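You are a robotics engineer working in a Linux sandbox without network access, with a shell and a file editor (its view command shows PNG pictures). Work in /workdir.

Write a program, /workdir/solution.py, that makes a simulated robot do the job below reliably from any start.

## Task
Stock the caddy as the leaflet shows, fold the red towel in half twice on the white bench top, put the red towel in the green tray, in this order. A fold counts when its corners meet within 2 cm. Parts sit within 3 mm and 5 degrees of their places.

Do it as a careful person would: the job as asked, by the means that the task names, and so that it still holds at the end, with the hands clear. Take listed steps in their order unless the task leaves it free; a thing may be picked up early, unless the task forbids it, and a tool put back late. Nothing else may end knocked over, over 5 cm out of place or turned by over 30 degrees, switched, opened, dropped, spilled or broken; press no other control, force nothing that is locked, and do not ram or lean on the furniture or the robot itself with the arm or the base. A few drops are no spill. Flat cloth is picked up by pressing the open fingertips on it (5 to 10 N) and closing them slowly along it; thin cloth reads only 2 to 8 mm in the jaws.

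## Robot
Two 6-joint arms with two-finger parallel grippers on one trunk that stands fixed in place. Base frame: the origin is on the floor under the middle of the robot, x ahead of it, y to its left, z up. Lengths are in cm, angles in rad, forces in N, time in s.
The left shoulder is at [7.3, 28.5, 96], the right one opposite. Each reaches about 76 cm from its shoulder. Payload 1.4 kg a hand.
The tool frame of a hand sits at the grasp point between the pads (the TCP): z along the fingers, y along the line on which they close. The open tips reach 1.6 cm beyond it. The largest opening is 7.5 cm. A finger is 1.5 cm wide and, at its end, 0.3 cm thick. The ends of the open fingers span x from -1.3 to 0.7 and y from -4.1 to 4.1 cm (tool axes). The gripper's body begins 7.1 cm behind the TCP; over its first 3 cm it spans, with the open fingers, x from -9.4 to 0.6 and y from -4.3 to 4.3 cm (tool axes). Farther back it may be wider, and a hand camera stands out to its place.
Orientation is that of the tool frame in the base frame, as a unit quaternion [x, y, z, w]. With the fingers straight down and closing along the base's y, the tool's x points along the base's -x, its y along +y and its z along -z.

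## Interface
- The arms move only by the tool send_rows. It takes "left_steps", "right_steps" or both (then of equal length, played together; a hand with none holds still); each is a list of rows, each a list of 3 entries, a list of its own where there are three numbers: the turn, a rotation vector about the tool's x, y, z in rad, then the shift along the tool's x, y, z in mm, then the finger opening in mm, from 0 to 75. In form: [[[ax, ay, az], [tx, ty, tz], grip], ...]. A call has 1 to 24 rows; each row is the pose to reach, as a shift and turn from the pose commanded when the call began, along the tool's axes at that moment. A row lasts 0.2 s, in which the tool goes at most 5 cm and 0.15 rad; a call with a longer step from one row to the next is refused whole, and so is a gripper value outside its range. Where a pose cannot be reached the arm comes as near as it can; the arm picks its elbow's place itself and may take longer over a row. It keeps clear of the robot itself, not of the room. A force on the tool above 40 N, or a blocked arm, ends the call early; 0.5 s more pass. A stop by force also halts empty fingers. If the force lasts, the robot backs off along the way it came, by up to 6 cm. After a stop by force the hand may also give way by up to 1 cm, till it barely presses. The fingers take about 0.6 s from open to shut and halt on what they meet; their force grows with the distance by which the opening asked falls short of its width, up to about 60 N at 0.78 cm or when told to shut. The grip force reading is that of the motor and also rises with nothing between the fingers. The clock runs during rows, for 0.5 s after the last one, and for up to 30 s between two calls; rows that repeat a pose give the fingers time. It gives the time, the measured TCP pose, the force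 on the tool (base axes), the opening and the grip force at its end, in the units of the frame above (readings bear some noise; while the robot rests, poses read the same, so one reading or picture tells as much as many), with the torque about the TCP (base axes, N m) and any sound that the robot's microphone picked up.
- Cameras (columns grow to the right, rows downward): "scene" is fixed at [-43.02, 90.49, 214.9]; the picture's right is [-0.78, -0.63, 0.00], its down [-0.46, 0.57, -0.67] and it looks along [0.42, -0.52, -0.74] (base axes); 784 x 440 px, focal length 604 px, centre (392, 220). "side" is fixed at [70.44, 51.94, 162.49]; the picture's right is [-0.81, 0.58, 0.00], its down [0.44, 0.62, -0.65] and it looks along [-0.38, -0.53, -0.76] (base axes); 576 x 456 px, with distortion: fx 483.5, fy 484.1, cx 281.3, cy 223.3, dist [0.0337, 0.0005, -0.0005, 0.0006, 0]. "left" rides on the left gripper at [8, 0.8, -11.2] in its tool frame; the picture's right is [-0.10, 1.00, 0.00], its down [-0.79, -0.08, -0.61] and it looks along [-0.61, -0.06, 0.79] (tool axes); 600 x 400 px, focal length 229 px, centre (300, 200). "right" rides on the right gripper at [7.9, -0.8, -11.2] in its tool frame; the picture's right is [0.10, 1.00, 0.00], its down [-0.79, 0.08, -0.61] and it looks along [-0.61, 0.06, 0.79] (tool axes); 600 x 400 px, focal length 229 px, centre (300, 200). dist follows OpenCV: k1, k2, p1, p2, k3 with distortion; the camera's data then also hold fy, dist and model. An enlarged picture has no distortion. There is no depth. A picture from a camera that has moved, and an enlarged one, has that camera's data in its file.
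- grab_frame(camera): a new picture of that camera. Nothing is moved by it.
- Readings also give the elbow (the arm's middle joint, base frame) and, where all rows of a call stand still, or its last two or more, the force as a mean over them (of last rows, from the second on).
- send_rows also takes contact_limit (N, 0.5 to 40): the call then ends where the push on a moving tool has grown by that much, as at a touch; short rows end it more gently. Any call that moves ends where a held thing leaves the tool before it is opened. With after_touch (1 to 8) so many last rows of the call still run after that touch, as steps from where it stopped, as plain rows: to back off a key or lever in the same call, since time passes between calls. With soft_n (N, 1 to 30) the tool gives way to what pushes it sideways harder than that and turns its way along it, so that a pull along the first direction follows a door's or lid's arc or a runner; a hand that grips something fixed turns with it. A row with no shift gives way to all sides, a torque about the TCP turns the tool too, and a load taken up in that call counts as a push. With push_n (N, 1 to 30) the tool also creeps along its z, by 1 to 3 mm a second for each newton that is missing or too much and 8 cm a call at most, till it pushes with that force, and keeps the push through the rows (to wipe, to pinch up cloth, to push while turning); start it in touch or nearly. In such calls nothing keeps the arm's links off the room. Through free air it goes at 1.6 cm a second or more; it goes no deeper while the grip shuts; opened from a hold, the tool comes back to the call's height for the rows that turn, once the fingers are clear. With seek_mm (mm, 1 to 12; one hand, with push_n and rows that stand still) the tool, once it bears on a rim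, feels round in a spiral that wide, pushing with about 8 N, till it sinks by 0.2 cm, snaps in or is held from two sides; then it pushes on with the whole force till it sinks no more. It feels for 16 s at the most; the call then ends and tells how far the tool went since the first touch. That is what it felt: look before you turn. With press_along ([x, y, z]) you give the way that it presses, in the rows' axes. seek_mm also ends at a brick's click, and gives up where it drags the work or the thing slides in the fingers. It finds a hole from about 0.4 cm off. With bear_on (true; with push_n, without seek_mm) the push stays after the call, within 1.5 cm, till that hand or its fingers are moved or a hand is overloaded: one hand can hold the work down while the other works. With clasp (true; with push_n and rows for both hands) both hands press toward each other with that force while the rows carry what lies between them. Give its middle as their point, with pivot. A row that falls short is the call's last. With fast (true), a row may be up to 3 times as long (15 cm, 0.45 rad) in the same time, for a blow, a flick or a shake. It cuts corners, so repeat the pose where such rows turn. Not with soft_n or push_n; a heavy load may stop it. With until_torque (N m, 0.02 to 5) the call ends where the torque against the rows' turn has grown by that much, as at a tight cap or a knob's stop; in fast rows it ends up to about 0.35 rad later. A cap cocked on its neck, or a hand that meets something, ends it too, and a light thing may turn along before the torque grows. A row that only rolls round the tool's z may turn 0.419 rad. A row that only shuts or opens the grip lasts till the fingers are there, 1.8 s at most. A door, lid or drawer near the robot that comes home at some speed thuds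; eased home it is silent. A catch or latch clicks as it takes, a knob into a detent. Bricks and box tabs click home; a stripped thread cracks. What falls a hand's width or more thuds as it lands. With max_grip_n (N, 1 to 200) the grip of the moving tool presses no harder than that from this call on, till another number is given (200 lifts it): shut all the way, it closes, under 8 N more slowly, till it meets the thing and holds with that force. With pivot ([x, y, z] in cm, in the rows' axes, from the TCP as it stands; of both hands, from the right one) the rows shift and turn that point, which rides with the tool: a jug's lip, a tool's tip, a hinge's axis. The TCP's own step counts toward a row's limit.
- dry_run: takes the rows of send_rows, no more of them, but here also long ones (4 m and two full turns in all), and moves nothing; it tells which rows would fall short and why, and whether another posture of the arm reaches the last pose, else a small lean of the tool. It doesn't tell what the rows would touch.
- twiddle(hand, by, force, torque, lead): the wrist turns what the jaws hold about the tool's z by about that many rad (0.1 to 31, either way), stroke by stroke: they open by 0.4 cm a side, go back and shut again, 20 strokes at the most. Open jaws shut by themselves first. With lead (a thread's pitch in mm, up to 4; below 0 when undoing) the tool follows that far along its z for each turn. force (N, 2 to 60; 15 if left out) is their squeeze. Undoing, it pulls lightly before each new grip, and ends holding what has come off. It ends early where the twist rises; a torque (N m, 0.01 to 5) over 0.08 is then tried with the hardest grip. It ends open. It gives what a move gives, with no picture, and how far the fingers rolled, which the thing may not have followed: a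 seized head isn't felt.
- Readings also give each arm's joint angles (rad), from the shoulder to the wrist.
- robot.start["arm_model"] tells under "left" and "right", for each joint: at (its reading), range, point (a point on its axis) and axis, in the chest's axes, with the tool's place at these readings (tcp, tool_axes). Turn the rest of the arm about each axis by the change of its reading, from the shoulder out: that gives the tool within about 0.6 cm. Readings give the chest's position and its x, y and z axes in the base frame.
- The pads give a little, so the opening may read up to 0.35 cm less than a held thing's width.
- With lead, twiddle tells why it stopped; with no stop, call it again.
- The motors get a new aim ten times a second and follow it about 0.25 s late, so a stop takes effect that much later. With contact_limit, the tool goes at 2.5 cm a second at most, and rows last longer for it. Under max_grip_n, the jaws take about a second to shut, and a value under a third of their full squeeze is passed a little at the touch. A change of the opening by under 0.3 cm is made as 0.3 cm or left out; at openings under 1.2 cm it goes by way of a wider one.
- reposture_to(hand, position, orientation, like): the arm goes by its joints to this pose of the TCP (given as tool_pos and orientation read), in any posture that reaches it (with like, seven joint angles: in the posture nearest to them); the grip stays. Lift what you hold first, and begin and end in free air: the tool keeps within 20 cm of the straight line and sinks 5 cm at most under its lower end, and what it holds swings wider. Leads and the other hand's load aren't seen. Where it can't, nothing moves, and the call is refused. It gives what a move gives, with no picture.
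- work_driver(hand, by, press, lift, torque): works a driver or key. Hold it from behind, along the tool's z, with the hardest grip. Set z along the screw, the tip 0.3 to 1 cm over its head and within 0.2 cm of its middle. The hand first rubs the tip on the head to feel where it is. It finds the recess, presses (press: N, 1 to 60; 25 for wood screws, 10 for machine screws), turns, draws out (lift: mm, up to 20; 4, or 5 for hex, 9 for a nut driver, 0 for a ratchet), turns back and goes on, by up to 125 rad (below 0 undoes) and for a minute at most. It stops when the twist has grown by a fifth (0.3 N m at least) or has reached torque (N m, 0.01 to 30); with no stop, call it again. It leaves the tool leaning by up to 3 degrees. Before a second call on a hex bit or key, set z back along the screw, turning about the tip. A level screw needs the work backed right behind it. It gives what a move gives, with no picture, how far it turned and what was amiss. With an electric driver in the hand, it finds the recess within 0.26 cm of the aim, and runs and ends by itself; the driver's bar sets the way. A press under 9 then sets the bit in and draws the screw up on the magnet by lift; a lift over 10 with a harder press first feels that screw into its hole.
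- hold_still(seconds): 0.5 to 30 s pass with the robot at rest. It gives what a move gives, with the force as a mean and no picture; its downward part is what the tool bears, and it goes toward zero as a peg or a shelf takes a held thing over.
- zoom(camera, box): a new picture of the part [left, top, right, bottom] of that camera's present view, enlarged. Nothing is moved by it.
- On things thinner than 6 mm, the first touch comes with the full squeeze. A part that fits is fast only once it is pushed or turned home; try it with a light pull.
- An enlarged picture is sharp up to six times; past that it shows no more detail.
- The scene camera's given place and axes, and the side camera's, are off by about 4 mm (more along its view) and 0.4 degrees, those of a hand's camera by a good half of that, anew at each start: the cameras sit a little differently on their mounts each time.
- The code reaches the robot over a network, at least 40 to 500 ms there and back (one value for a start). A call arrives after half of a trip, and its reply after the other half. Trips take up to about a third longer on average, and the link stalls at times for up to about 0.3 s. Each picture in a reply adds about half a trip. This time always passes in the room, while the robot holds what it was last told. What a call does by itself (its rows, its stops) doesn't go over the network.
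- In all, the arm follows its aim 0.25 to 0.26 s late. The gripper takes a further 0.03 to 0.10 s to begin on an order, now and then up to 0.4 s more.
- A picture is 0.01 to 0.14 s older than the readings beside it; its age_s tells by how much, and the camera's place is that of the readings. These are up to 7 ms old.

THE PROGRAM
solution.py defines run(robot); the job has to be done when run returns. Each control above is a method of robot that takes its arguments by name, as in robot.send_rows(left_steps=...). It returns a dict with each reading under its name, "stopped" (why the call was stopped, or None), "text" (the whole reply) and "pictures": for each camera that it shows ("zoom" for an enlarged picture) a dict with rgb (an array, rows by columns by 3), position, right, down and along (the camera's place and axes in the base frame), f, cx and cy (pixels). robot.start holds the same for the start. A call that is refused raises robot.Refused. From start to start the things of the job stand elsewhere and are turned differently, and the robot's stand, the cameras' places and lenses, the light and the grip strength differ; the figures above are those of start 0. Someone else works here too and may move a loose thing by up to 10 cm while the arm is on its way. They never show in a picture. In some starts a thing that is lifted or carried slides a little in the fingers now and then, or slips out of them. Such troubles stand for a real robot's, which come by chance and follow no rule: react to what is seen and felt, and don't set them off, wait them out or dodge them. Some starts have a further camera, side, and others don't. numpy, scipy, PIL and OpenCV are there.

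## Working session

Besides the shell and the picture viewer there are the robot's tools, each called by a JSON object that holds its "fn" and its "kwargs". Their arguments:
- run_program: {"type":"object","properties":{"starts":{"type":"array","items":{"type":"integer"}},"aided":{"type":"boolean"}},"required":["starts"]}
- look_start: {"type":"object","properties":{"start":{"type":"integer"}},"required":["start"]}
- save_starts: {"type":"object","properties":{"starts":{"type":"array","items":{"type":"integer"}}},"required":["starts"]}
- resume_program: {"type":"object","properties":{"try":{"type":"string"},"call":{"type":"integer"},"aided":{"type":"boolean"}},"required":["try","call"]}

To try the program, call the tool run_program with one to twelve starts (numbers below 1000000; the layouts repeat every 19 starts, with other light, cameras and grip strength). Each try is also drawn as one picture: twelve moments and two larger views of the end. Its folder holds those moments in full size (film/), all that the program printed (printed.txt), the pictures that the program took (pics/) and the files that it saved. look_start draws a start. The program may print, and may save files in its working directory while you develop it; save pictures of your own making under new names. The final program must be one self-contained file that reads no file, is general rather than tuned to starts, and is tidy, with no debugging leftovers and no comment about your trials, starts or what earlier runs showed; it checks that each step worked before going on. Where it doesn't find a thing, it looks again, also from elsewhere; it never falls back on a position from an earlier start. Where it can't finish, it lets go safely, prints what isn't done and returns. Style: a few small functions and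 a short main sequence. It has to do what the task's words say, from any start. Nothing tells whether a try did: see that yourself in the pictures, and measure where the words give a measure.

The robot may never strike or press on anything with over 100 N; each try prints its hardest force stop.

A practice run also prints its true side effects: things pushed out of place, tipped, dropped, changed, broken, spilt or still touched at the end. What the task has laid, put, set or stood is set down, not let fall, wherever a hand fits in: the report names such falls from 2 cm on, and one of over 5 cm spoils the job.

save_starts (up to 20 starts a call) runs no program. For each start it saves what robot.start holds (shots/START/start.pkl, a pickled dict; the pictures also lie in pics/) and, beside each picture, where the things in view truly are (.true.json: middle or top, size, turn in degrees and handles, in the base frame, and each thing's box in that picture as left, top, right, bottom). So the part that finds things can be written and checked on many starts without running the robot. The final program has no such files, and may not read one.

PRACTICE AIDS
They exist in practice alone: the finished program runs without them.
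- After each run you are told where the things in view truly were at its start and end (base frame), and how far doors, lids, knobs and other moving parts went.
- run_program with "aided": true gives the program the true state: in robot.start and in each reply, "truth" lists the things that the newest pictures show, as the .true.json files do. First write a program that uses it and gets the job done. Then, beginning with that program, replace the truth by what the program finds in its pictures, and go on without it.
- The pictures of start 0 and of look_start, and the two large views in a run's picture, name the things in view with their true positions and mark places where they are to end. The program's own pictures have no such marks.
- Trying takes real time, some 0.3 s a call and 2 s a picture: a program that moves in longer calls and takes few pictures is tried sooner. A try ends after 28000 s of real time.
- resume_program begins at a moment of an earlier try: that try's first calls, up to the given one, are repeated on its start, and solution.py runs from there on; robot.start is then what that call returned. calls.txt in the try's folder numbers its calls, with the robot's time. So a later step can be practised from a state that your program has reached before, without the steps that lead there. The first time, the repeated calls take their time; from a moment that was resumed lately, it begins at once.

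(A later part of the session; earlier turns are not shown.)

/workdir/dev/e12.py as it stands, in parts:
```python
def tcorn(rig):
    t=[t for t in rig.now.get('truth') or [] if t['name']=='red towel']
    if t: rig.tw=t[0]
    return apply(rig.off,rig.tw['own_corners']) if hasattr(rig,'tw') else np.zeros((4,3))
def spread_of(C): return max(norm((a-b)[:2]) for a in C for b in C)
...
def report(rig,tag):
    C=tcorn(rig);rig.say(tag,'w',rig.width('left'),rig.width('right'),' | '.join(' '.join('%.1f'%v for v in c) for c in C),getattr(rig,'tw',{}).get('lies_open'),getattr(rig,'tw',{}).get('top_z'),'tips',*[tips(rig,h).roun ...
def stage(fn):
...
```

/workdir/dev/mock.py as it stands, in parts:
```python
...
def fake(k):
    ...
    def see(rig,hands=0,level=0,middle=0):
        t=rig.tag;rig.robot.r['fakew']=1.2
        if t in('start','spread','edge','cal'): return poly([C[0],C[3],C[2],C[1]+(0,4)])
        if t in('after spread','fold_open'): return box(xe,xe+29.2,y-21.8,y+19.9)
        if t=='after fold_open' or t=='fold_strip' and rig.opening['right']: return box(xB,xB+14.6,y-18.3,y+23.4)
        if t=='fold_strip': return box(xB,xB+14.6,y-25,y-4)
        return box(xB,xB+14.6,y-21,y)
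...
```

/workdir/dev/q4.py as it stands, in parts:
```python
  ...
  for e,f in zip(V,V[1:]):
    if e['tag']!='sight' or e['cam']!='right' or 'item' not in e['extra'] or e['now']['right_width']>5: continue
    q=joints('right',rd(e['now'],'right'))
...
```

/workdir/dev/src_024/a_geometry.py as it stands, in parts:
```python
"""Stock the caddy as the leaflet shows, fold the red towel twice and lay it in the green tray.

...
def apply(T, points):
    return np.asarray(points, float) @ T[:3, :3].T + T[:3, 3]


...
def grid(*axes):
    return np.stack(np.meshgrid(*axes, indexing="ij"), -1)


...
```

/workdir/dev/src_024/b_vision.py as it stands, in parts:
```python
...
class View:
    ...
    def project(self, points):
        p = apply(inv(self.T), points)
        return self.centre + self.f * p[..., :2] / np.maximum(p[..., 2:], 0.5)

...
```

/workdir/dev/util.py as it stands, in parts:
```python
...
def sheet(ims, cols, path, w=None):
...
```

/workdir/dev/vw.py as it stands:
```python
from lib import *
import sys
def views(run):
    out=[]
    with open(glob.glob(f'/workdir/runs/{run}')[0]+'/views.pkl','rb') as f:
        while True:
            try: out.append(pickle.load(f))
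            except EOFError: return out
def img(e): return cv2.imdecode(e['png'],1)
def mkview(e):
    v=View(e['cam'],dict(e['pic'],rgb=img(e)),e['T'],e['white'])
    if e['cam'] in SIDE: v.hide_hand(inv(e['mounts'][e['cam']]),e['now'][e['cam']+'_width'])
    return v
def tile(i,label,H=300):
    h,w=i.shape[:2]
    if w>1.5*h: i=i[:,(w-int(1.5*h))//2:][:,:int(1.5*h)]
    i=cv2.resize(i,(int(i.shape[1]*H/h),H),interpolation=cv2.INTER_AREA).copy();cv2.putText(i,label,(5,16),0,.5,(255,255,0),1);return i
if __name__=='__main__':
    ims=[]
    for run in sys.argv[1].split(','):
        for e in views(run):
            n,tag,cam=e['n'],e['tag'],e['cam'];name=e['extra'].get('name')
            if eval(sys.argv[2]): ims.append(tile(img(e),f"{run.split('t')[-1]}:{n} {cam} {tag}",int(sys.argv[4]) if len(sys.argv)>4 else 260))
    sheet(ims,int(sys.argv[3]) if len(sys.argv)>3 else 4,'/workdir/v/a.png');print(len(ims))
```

```bash
cd /workdir; cat src/f_plan.py; sed -n 70,125p src/e_survey.py
```

```text
# ---------------------------------------------------------------- planning a grasp

PLATE = (pose((4, 0, 0)), (12, 45), 0, 86.0)
POST = {hand: (FOOT[hand], (0, 0), 7.0, 5.0) for hand in SIDE}


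def clearance(rig, T, opening, things):
    """How near the right hand comes to the things, the caddy, the robot's plate and the room behind and beside them."""
    points, caddy = apply(T, hand_points("right", opening)), rig.caddy()
    boxes = [solid for name, at in things.items() for solid in solids(name, at)]
    boxes += [PLATE, POST["right"], (caddy, CADDY[:2], 0, 0)]
    wrist = apply(T, np.negative(TCP))
    arm = np.r_[points, [wrist + [*(12 * ray(bearing("right", wrist))), 0] @ np.diag([T[2, 2] ** 2] * 3)]]
    behind = caddy[0, 3] + 12 + 0.5 * (arm[:, 2] - BENCH) - arm[:, 0]
    beside = arm[:, 1] - (caddy[1, 3] - 33)
    return min(behind.min(), beside.min(), *(gap(points, *box).min() for box in boxes))


def merit(rig, T, opening, things):
    """How good a tool pose is: clear of things first, with an easy wrist second."""
    q = joints("right", T)
    return min(clearance(rig, T, opening, things), 1.5) - 0.06 * q[5] ** 2 - 0.1 * (q[4] - np.pi / 2) ** 2


def best_pose(rig, name, at, hold, opening, things, rise=0.0):
    """The best tool pose for a thing that is at a pose and is held so; a round thing may be turned any way."""
    best = -np.inf, None
    for turn in range(0, 360, 10 if name in STACKS else 180):
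        upright = at @ pose(turn=UP * np.radians(turn)) @ hold
        try:
            above = within_reach("right", shifted(upright, UP * rise), 0 if name in STACKS else 20, at[:3, 3], [0])
            T = within_reach("right", shifted(above, -UP * rise), 0 if name in STACKS else 6, at[:3, 3], [0])
        except Failed:
            continue
        score = merit(rig, T, opening, things) - 0.05 * angle_between(T, upright)
        best = max(best, (score, T), key=lambda option: option[0])
    return best


def grip_on(name, tilt):
    """The tool's pose in a thing's frame. A tall thing is held short, clear of the palm, and lower by a well tilted hand."""
    tall = height(name) > 10
    return tool((0, 0, GRIP_HEIGHT[name] - tall * (tilt > 40)), 90, tilt) @ pose((0, 0, -0.6 * tall))


def plan_grasp(rig, name, things):
    """The tool pose at which to take a thing so that it can also be put in its pocket."""
    others = {other: at for other, at in things.items() if other != name}
    best = -np.inf, None
    for tilt in range(0, 57, 7):
        hold = grip_on(name, tilt)
        take, T = best_pose(rig, name, things[name], hold, thickness(name) + 1.8, others, 3)
        put, _ = best_pose(rig, name, seat(rig, name), hold, thickness(name) + 0.8, others, 5)
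        score = min(take, put) + 0.3 * max(take, put) - 0.01 * abs(tilt - (21 if name in STACKS else 10))
        best = max(best, (score, T), key=lambda option: option[0])
    if best[0] < -1.0:
        raise Failed(f"the hand has no room to take the {name} thing")
    return best[1]
def hide_stock(rig, view, filled):
    for name in filled:
        view.hide(hull(name, seat(rig, name), 0.2, POCKET_DEPTH))


def learn_from_caddy(rig, camera, filled=(), scale=1.0):
    """Find the caddy in a new picture, whose camera may look some degrees too high or low, and learn from it."""
    view = rig.look(camera, caddy_bounds(rig, scale))
    eye, best = view.T, (-1.0, None)
    for nod in np.radians([0, 2.5, -2.5, 5, -5, 7.5, -7.5]):
        view.T = eye @ pose(turn=(nod, 0, 0))
        T, score = search_caddy(view, filled, rig.caddy()[:2, 3], 8, heading(rig.caddy()[:, 0]) + np.arange(-10.5, 11, 1.5))
        best = max(best, (score, eye @ inv(view.T) @ T), key=lambda option: option[0])
        if score > 0.6:
            break
    view.T = rig.caddy() @ inv(best[1]) @ eye
    hide_stock(rig, view, filled)
    return best[0] > 0.3 and rig.learn(view, best[1]) > 0.3


def calibrate(rig):
    """Look at the caddy from several sides with each hand, to learn where the hands and cameras truly are."""
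    views = {"right": [(0, 22, 97), (50, 18, 95), (15, 40, 95), (-35, 25, 96), (65, 30, 97)],
             "left": [(0, 40, 100), (-28, 45, 97), (-15, 30, 103)]}
    for hand, other in (("right", "left"), ("left", "right")):
        learnt = 0
        for turn, tilt, z in views[hand] + [(turn + 10, tilt, z + 4) for turn, tilt, z in views[hand]]:
            if learnt < len(views[hand]):
                travel(rig, {hand: viewpoint(hand, rig.caddy()[:3, 3], turn, tilt, z), other: parked(other)})
                learnt += learn_from_caddy(rig, hand, scale=1.0 if learnt else 1.7)
        if not learnt:
            raise Failed(f"the {hand} hand's camera does not find the caddy")
    travel(rig, {hand: parked(hand) for hand in SIDE})
    for camera in set(rig.lenses) - set(SIDE):
        learn_from_caddy(rig, camera)


def survey(rig, names):
    """Where these things stand on the bench: seen from before the caddy, and from elsewhere if need be."""
    places = grid(np.arange(16, 74, 0.5), np.arange(-72, 12, 0.5), [BENCH]).reshape(-1, 3)
    places = places[gap(places, rig.caddy(), CADDY[:2], 0, 0) > 0.5, :2]
    views, found = [], {}
    for spots in ([(-20, 19), (-21, 1), (-20, -16)], [(-7, -20), (-14, -6), (-6, 22)], [(-26, -12), (-26, 14), (-12, 32)]):
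        for spot in spots:
            target = np.r_[np.maximum(rig.caddy()[:2, 3] + spot, [24, -60]), BENCH]
            travel(rig, {"right": viewpoint("right", target, -0.6 * bearing("right", target), 8, 100)})
            views.append(rig.look("right"))
        for name in sorted(names, key=lambda name: name == "grey"):
            if found.get(name, (None, 0))[1] < 0.8:
                T, score = found[name] = search_item(views, name, places)
                places = places[norm(places - T[:2, 3], axis=1) > 3.5] if score >= 0.8 else places
        if min(score for _, score in found.values()) >= 0.8:
            break
    return {name: T for name, (T, score) in found.items() if score > 0.55}
```

```bash
cd /workdir/dev; cat > q43.py <<'E'
from vw import *
import re
ims=[]
for run in sys.argv[1].split(','):
    V=views(run);last=None;cnt=0
    for i,e in enumerate(V[:-1]):
        f=V[i+1]
        if e['cam']=='left' and f['cam']=='right' and e['now']['left_width']>7 and f['now']['right_width']>7 and e['tag'] in('spread','after spread','after fetch','fetch','start','edge') and abs(e['now']['t']-f['now']['t'])<1.5:
            if last and e['now']['t']-last<15: continue
            tr=[t for t in (f['truth'] or e['truth'] or []) if t['name']=='red towel']
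            if not tr or tr[0]['lies_open']>0.8: continue
            last=e['now']['t'];C=apply(e['extra']['off'],tr[0]['own_corners'])
            m=C[:,:2].mean(0);ax=np.linspace(30,-30,240);plan=grid(m[0]+ax,m[1]+ax,[74.8])[:,:,0]
            v=min((mkview(e),mkview(f)),key=lambda v:norm(v.T[:2,3]-m));uv=v.project(plan).astype(np.float32)
            im=cv2.remap(img(e if v.camera=='left' else f),uv[...,0],uv[...,1],1).copy()
            for k,c in enumerate(C): p=(int((m[1]+30-c[1])*4),int((m[0]+30-c[0])*4));cv2.circle(im,p,3,(0,255,255),-1);cv2.putText(im,str(k),(p[0]+4,p[1]),0,.45,(0,0,255),1)
            cv2.putText(im,'%s %d %s'%(run[-3:],last,e['tag'][:11]),(3,12),0,.4,(255,255,0),1);ims.append(im);cnt+=1
            if cnt>=int(sys.argv[2]): break
sheet(ims,7,'/workdir/v/a.png');print(len(ims))
E
python3 q43.py 024_start152,024_start154,024_start153,024_start170,024_start167 7
```

```text
29
```

View /workdir/v/a.png

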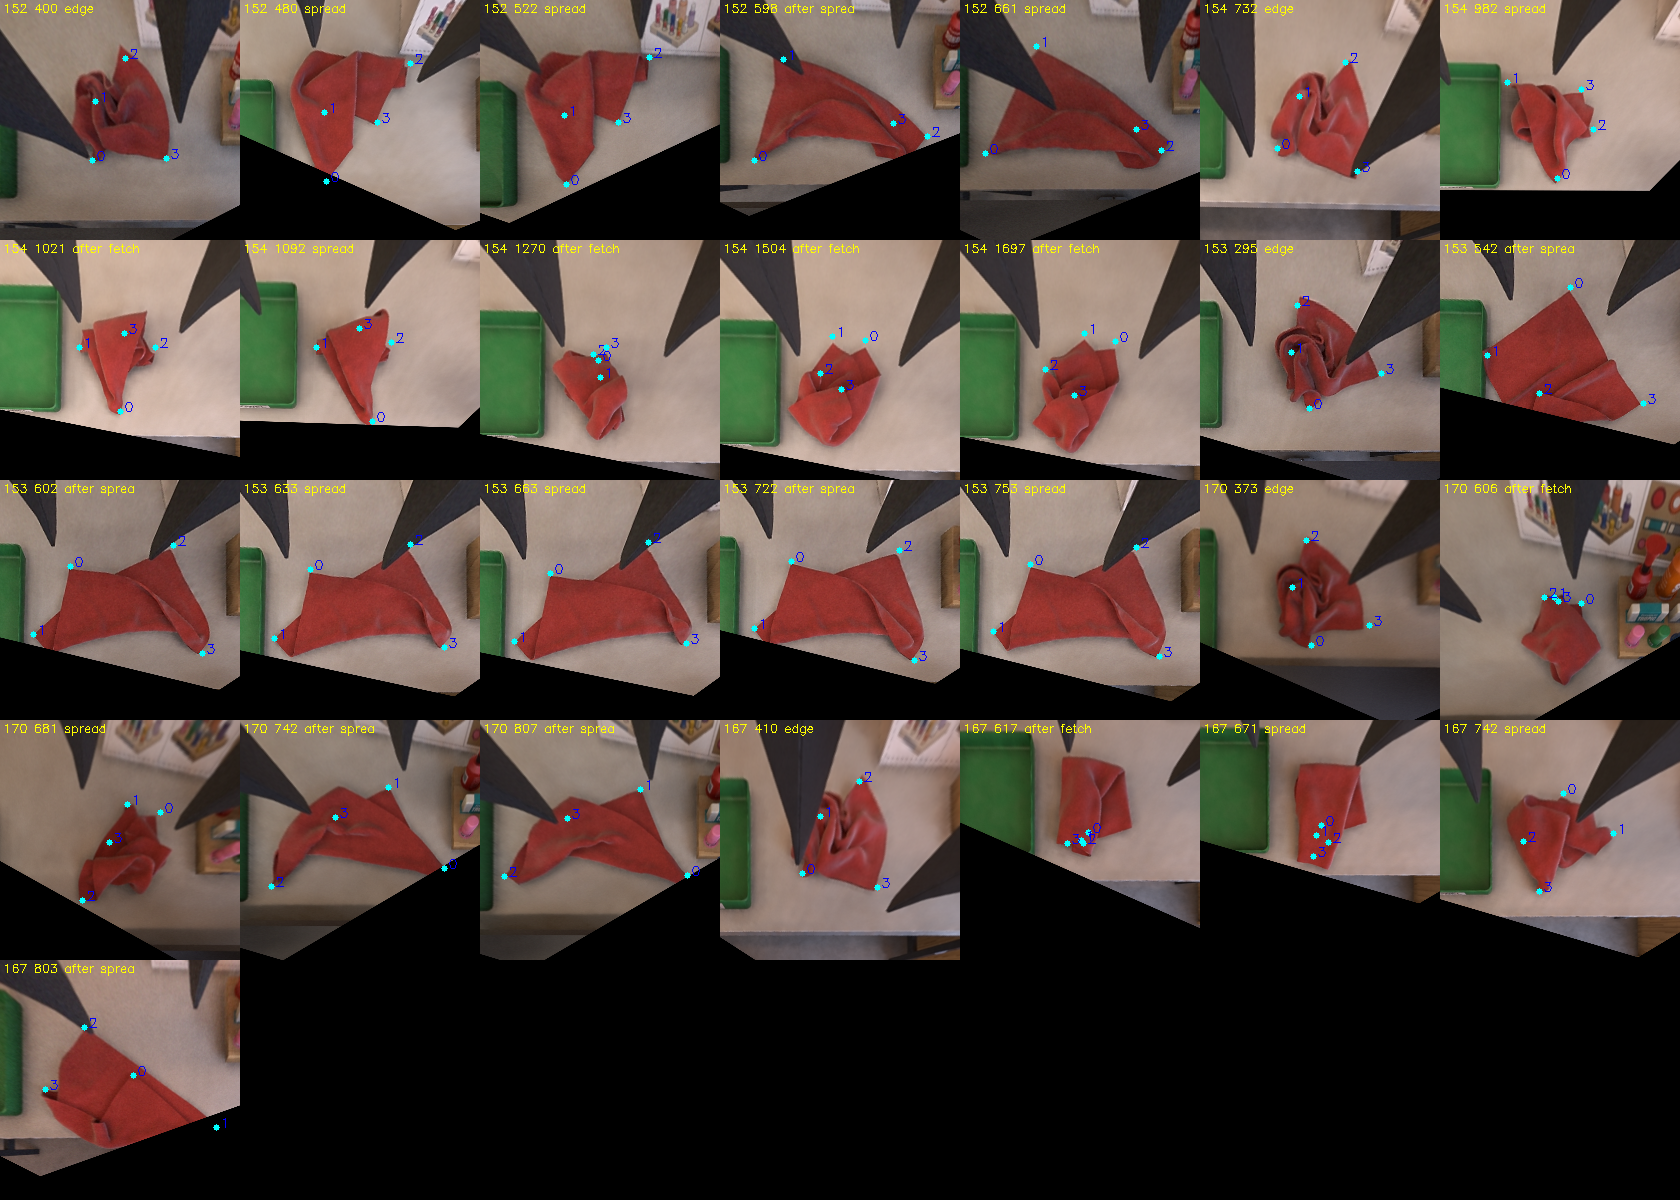

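```bash
cd /workdir; for s in 153 152 154 161; do echo == $s; grep -B4 "FAIL spread the fingers hold no" runs/024_start$s/log.txt | grep -E "aim|press|FAIL|prepinch" | sed -E 's/\[([0-9]+) [0-9]+ (p[0-9]+)\]/\1 \2/; s/ w ([0-9.]+ [0-9.]+) .*tips/ w \1 tips/; s/array//; s/  +/ /g; s/FAIL spread the fingers hold no cloth/FAIL/' | cut -c1-120 | head -12; done
```

```text
== 153
609 p97 prepinch w 7.45 3.7 tips [52.8 1.6 80.7]
609 p97 aim [32] (2, ([-0.61, 1.43]))
615 p97 press right 1.3/-2 | 0.9/4 | 0.8/5 | 0.8/6 | 0.7/8
624 p97 FAIL w 7.45 0.0 tips [53.3 1.9 76. ]
640 p100 prepinch w 7.45 3.67 tips [54.6 2.9 80.6]
640 p100 aim [38] (2, ([-0.31, 1.28]))
646 p100 press right 1.5/1 | 0.9/3 | 0.9/4 | 0.8/5 | 0.7/7
656 p100 FAIL w 7.45 0.0 tips [54.6 2.3 76.1]
729 p109 prepinch w 7.5 3.7 tips [50.1 -0.7 79.8]
729 p109 aim [15] (2, ([-0.45, 1.66]))
735 p109 press right 0.7/2 | 0.6/4 | 0.6/5 | 0.6/6 | 0.5/9
745 p109 FAIL w 7.5 0.06 tips [49.9 -1.1 75.5]
== 152
494 p74 prepinch w 7.48 3.73 tips [61. -8.9 80.8]
494 p74 aim [39] (2, ([-0.08, 1.48]))
502 p74 press right 1.6/2 | 1.4/3 | 1.4/6 | 1.4/6 | 1.4/6
512 p74 FAIL w 7.48 0.0 tips [61.1 -9.7 75.8]
628 p82 prepinch w 3.7 0.73 tips [52.7 7.4 80.2] [ 28.9 -22.9 81. ]
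628 p82 aim [22] (1, ([-1.55, -0.44]))
636 p82 press left 1.0/1 | 0.4/-1 | 0.3/3 | 0.2/4 | 0.2/5
651 p82 FAIL w 0.0 0.73 tips [53.5 5. 75.7] [ 28.9 -22.9 81. ]
== 154
854 p93 BLOCKED spread press g
859 p93 press left 9.7/0 | 9.7/-1 | 9.7/0 | 8.9/1 | 7.9/-0 | 7.9/1 | 7.9/-1
864 p93 FAIL w 0.0 0.37 tips [67.6 30.6 86.4] [42.8 24.4 81.5]
944 p97 press left 8.0/0 | 8.0/0 | 8.0/0 | 8.0/1 | 8.0/0 | 8.0/-0 | 8.0/1
949 p97 FAIL w 0.0 0.37 tips [67.6 29.4 85.1] [42.5 23.4 81.5]
1583 p135 prepinch w 7.47 3.7 tips [55.3 14. 80. ]
1583 p135 aim [50] (0, ([-5.04, -0.1 ]))
1591 p135 press right 1.8/4 | 1.4/-0 | 1.4/3 | 1.4/3 | 1.3/8
1596 p135 FAIL w 7.47 0.0 tips [57.9 14.2 76.3]
1618 p138 prepinch w 7.47 3.66 tips [55. 13.7 80.4]
1618 p138 aim [50] (0, ([-5.44, -0.3 ]))
1626 p138 press right 1.6/1 | 1.0/3 | 1.0/2 | 1.0/6 | 1.1/7
== 161
828 p111 press left 6.7/-0 | 6.7/0 | 6.7/0 | 6.6/-0 | 6.5/1 | 6.5/0 | 6.5/0
832 p111 FAIL w 0.0 0.42 tips [62.2 24.6 84.2] [35.1 17. 81.5]
876 p115 press left 4.9/1 | 4.9/-1 | 4.9/-1 | 4.8/1 | 4.8/-0 | 4.7/0
881 p115 FAIL w 0.0 0.45 tips [61.3 24.4 82.2] [33.5 16.7 80.6]
927 p119 press left 5.1/-1 | 5.1/0 | 4.8/1 | 4.8/-0 | 4.8/1 | 4.8/-0
931 p119 FAIL w 0.0 0.45 tips [60.2 24.6 82.5] [32.7 15.3 81. ]
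```

```bash
cd /workdir; wc -l src/*.py; cat src/j_towel.py
```

```text
  161 src/a_geometry.py
  214 src/b_vision.py
  188 src/c_rig.py
  180 src/d_items.py
  123 src/e_survey.py
   60 src/f_plan.py
  259 src/g_stock.py
  131 src/h_patch.py
  122 src/i_cloth.py
  259 src/j_towel.py
   27 src/k_main.py
 1724 total


# ---------------------------------------------------------------- folding the towel

VAR = dict(grip=7.3, shift=(-0.3, 0.35), width=36, open=7.0, first=0, last=-28)


class Site:
    """The free part of the bench: how near the robot a thing may lie, and where the caddy and the tray leave room."""

    def __init__(self, rig):
        self.right = caddy_bounds(rig)[:, 1].max()
        self.tray = find_tray(rig)
        self.left = min(self.tray.outline[:, 1].min(), self.right + 52)
        self.y = (self.left + self.right) / 2
        self.near = max(bench_edge(rig, self.y) + 3.5, np.clip(rig.caddy()[0, 3] - 18.5, 24.5, 27.5))
        self.middle = np.array([self.near + SHORT / 2, self.y])
        self.spreads, self.tried = 0, None


def abreast(x, y, lift, width, yaw, lean=0.0):
    """Both hands' poses for carrying cloth between them."""
    return {hand: holding(hand, (x, y + side * width / 2), lift, -side * yaw, side * lean) for hand, side in SIDE.items()}


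def span(rig):
    return norm(tips(rig, "left") - tips(rig, "right"))


def free_yaw(rig, hand, xy, wanted, tilt):
    """The yaw nearest to the wanted one at which a hand can pinch at a place without touching the stock."""
    boxes = [box for name in POCKETS for box in solids(name, seat(rig, name))]
    for yaw in sorted([wanted, *range(-90, 91, 15)], key=lambda yaw: abs(yaw - wanted)):
        points = apply(fingertips(hand, xy, 0, yaw, tilt), hand_points(hand, 4))
        if min(gap(points, *box).min() for box in boxes) > 2:
            return yaw
    raise Failed("the stock is in the hand's way")


def take_corner(rig, hand, cloth, corner):
    """Pinch the cloth just inside a corner, after a closer look. The tilt keeps the fingers off folds farther in. Returns the spot."""
    inward, tilt = unit(cloth.middle - corner), 22 if hand == "left" else 4
    inside = 1.2 * inward + 0.5 * (hand == "left") * np.array([inward[1], -inward[0]]) * np.sign(inward[0])
    most = 50 if inward[0] > 0 else 90
    yaw = free_yaw(rig, hand, corner + inside, np.clip(heading(inward), -most, most), tilt)
    hover(rig, {hand: (corner + inside, yaw, tilt * (corner[0] > 25))}, 3.7)
    off = see_towel(rig, hand, 0.4, corner).outline - corner
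    tip = off[(off @ inward + 0.4 * norm(off, axis=1)).argmin()]
    if norm(tip) > 4:
        raise Failed("the towel's corner is not where it was")
    spot = corner + tip + inside, yaw, tilt
    pinch(rig, {hand: spot})
    return spot


def take_side(rig, cloth, corners):
    """Pinch the right corner, draw it away until the other hand has room, and pinch the left one. Returns the hands' spots."""
    xy, yaw, tilt = take_corner(rig, "right", cloth, corners["right"])
    away = xy - corners["left"]
    xy = xy + unit(away) * max(27 - norm(away), 0)
    xy[0] = max(xy[0], 27)
    carry(rig, [at_spots({"right": (xy, yaw, tilt)}, 7)], 8)
    return {"right": (xy, yaw, tilt), "left": take_corner(rig, "left", cloth, corners["left"])}


def long_side(site, cloth):
    """The corners by which to lift the towel: the near ones, unless those lie too close to the robot or have not served."""
    near = cloth.corners(-1)
    if cloth.area > 0.75 * LONG * SHORT and abs(near["left"][1] - near["right"][1]) > 34:
        return near if min(corner[0] for corner in near.values()) > 24.5 else cloth.corners(1)
    return cloth.near_corners() if site.tried is None else cloth.likely_corners(site.tried)


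def spread(rig, site, cloth):
    """Lift the towel by two corners, draw them apart and drag it down flat toward the robot."""
    spots = take_side(rig, cloth, long_side(site, cloth))
    x, across = max(site.near + 9, 35), unit(spots["left"][0] - spots["right"][0])
    width, far = VAR["width"], min(site.near + 35.5, 71)
    middle = np.array([max(x - 2, (spots["left"][0] + spots["right"][0])[0] / 2), site.y])
    wide = {hand: (middle + SIDE[hand] * across * np.clip(span(rig) - 3, 26, width) / 2, *spot[1:]) for hand, spot in spots.items()}
    site.spreads, site.tried = site.spreads + 1, np.zeros((2, 2))
    carry(rig, [at_spots(spots, 8), at_spots(wide, 17), abreast(x, site.y, 31.5, width - 1, 45)], 11)
    way = [(far + 2, 31, 0), (far - 4, 26, 0), (site.near + 20, 20, 0), (site.near + 10, 9.5, 0.3), (site.near + 3.5, 3.5, 0.7), (site.near, 1.2, 1)]
    carry(rig, [abreast(x, site.y, lift, width + more, 45) for x, lift, more in way], 11)
    site.tried = [tips(rig, hand)[:2] for hand in SIDE]
    let_go(rig, SIDE, 3, (-1.5, 0))
    return site.middle


def fetch(rig, site, cloth):
    """Pinch the towel wherever a hand gets at it, away from the tray's rim, and trail it over the free part of the bench."""
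    hand = "left" if cloth.middle[1] > site.y - 8 else "right"
    places = [xy for xy in grid(np.arange(26, 75), np.arange(site.right + 5, 65)).reshape(-1, 2)
              if cloth.depth(xy) > 2 and abs(site.tray.depth(xy)) > 4.5]
    if not places:
        raise Failed("the towel lies where no hand gets at it")
    xy = min(places, key=lambda xy: norm(xy - FOOT[hand][:2, 3]))
    spots = {hand: (xy, free_yaw(rig, hand, xy, bearing(hand, xy), 4), 4)}
    hover(rig, spots, 5)
    pinch(rig, spots)
    carry(rig, [at_spots(spots, 14), {hand: holding(hand, xy, 32, 0)}], 11)
    site.tried = np.zeros((2, 2))
    trail_down(rig, site)
    return site.middle


def lies_flat(cloth, slack):
    """Whether the towel lies open with its long sides across, its short sides straight and shortened by no more than the slack."""
    far, near = [cloth.far_corner(side) for side in SIDE.values()], cloth.corners(-1).values()
    square = all(abs(back @ inward) < 0.22 and norm(cloth.along(tip, back, 17) - tip - 17 * back) < 0.9
                 and SHORT - slack < norm(other - tip) < SHORT + 2 for (tip, back, inward), other in zip(far, near))
    return square and abs(norm(far[0][0] - far[1][0]) - LONG) < 1.6 and cloth.area > 0.88 * LONG * SHORT


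def crease_spot(cloth, hand):
    """The spot just inside the middle of the open towel's short side."""
    tip, back, _ = cloth.far_corner(SIDE[hand])
    middle = cloth.along(tip, back, SHORT / 2 - 0.15)
    inward = SIDE[hand] * np.array([-back[1], back[0]])
    return middle + 1.8 * inward, heading(inward) - VAR.get("skew", 0), 4


def fold_open(rig, site, cloth):
    """The first fold: lift the towel by its middle line, so that the halves hang even, and lay it down with the crease near."""
    spots = {hand: crease_spot(cloth, hand) for hand in SIDE}
    hover(rig, spots, 4.5)
    closer = {hand: crease_spot(see_towel(rig, hand, 0.4, spots[hand][0]), hand) for hand in SIDE}
    if max(norm(closer[hand][0] - spots[hand][0]) for hand in SIDE) > 2:
        raise Failed("the towel is not where it was")
    pinch(rig, closer)
    x, end = (closer["left"][0] + closer["right"][0])[0] / 2, max(site.near + 2, 31.5)
    y, width = site.left - LONG / 2 - 2.5, LONG - 3.6
    carry(rig, [abreast(x, y, lift, width, 90) for lift in (8, 17)], 8)
    way = [(20, 16, 0), (17, 12, 0), (10, 8, 10), (5.5, 4.7, 25), (2.5, 3.2, 35), (0, 1.6, 35)]
    carry(rig, [abreast(end + ahead, y, lift, width, 90, lean) for ahead, lift, lean in way], 9)
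    let_go(rig, SIDE, 4.5, (-4, 0))
    return np.array([end + SHORT / 4, y])


def take_end(rig, hand, cloth, level, lean, opening, least, grip_in):
    """Nip all layers of the folded towel at its end on the hand's side, near the loose corners."""
    for closer in (False, True):
        tip, back, inward = cloth.far_corner(SIDE[hand])
        edge = cloth.along(tip, back, grip_in)
        if not closer:
            rig.opening[hand] = opening
            travel(rig, {other: astride(hand, edge, inward, lean, opening, -1, 15) if other == hand else parked(other) for other in SIDE})
            cloth = see_towel(rig, hand, level, edge)
    nip(rig, hand, edge, inward, lean, opening)
    if rig.width(hand) < least:
        unhand(rig, hand, -inward)
        raise Failed("the fingers do not hold all layers")
    return tips(rig, hand)[:2]


def fold_strip(rig, site, cloth):
    """The second fold: draw the strip within the right hand's reach and lay its right end on its left."""
    def over(xy, lift, lean):
        return {"right": holding("right", xy, lift, 0, lean, 3)}

    def target():
        tip, back, inward = see_towel(rig, "right", 1.0, tips(rig, "right")).far_corner(1, 0.3)
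        return tip + VAR["grip"] * back + VAR["shift"], inward

    x, y = take_end(rig, "right", cloth, 0.8, 6, 4.6, 0.55, VAR["grip"])
    carry(rig, [over((x, y + 1), 5, 6), over((x, y + 3), 14, 4), over((x, y - 1), 21, 1), over((x, site.right + 2.5), 24, 0)], 8)
    end, inward = target()
    if abs(end[0] - x) > 5 or inward[1] > -0.9:
        raise Failed("the strip does not lie straight")
    way = [(21, 17, 0), (15, 14.5, -9), (10, 10, -18), (6.5, 6, -27), (4.5, 3.4, -30)]
    carry(rig, [over(end + short * inward, lift, lean) for short, lift, lean in way], 8)
    lay_end(rig, end, inward)
    return end + inward * LONG / 4 - (2, 0)


def lay_end(rig, end, inward):
    carry(rig, [{"right": holding("right", end + 2.6 * inward, 2.5, 0, -30, 3)}], 4)
    unhand(rig, "right", -inward)


def next_step(site, cloth, misses):
    """The step that the towel's shape calls for, unless that has failed time and again."""
    if misses % 4 == 3 or site.tray.depth(cloth.middle) > 0:
        return fetch
    if cloth.measures((LONG, SHORT / 2), 2.5) and abs(cloth.yaw) > 65:
        return fold_strip
    return fold_open if lies_flat(cloth, 1.2 if site.spreads < 4 else 3) else spread


def fold_towel(rig, site):
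    """Go on step by step until the towel lies folded twice. Returns it as seen then."""
    middle, misses = site.middle, 0
    for _ in range(VAR.get("steps_most", 24)):
        cloth = find_towel(rig, middle)
        if cloth.measures((LONG / 2, SHORT / 2), 3) and abs(cloth.yaw) > 65:
            return cloth
        try:
            middle, misses = next_step(site, cloth, misses)(rig, site, cloth), 0
        except Failed:
            middle, misses = cloth.middle, misses + 1
            trail_down(rig, site)
    raise Failed("the towel is not folded")


def trail_down(rig, site):
    """Draw whatever hangs from a hand out on the free part of the bench, and let go."""
    high = [hand for hand in SIDE if rig.holds(hand) and tips(rig, hand)[2] > BENCH + 12]
    if high:
        way = [(24, 27), (14, 14), (5, 4)]
        rig.move({hand: [holding(hand, (site.near + x, site.y + 13 * SIDE[hand]), lift, 0) for x, lift in way] for hand in high}, 11)
    set_down(rig)


def set_down(rig):
    """Lower whatever cloth the hands hold to the bench, let go of it and rise."""
    hands = [hand for hand in SIDE if rig.opening[hand] == 0]
    if hands:
        rig.move({hand: [raised(rig.at(hand), min(rig.at(hand)[2, 3], BENCH + 7))] for hand in hands}, 10)
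        let_go(rig, hands)
    rise(rig, SIDE)


def over(xy, lift, yaw, lean):
    return {"left": holding("left", xy, lift, yaw, lean)}


def lift_packet(rig, site, cloth):
    """Lift the folded towel by the middle of its loose end, until it hangs free. Returns where it was taken."""
    for least in (0.95, 0.85, 0.7):
        with suppress(Failed):
            x, y = take_end(rig, "left", cloth, 1.5, 12, VAR["open"], least, SHORT / 4 + 0.3)
            break
        cloth = fold_towel(rig, site)
    else:
        raise Failed("the fingers do not get hold of the folded towel")
    carry(rig, [over((x, y - 1), 5, 0, -10), over((x, y - 6), 12, 0, -5), over((x, y - 11), 25, 0, 0)], 8)
    return np.array([x, y])


def lay_packet(rig, end, yaw, floor):
    """Lay the hanging towel down fold first, so that it reaches out from the held end in this direction."""
    along, first, last = ray(yaw), VAR["first"], VAR["last"]
    way = [(19.5, 24.5, first), (19, 18.1, first), (14, 12.2, min(first, -8)), (7.1, 6.3, min(first, -20)), (2.5, 3.4, last), (0, 1.8, last)]
    stages = [over(end + ahead * along, floor + lift, yaw + 90, lean) for ahead, lift, lean in way]
    carry(rig, [over((tips(rig, "left")[:2] + end + 16 * along) / 2, 26, (yaw + 90) / 2, 0), stages[0]], 12)
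    carry(rig, stages[1:], 8)
    rig.grip(["left"], [1.3, 2.2, 3.2])
    rig.shift(["left"], [(*(-1.5 * along), 4)], 6)


def lay_in_tray(rig, site, cloth):
    """Carry the folded towel by its loose end and lay it along the tray, fold first."""
    tray = find_tray(rig)
    lift_packet(rig, site, cloth)
    lay_packet(rig, tray.middle - 6.3 * ray(tray.yaw) + 0.5 * ray(tray.yaw + 90), tray.yaw, 0.4)
    overlook(rig, tray.middle, ["left"])
    packet = see_towel(rig, "left", 1.8, tray.middle)
    if not packet.measures((LONG / 2, SHORT / 2), 3) or norm(packet.middle - tray.middle) > 4:
        raise Failed("the towel does not lie folded in the tray")
```

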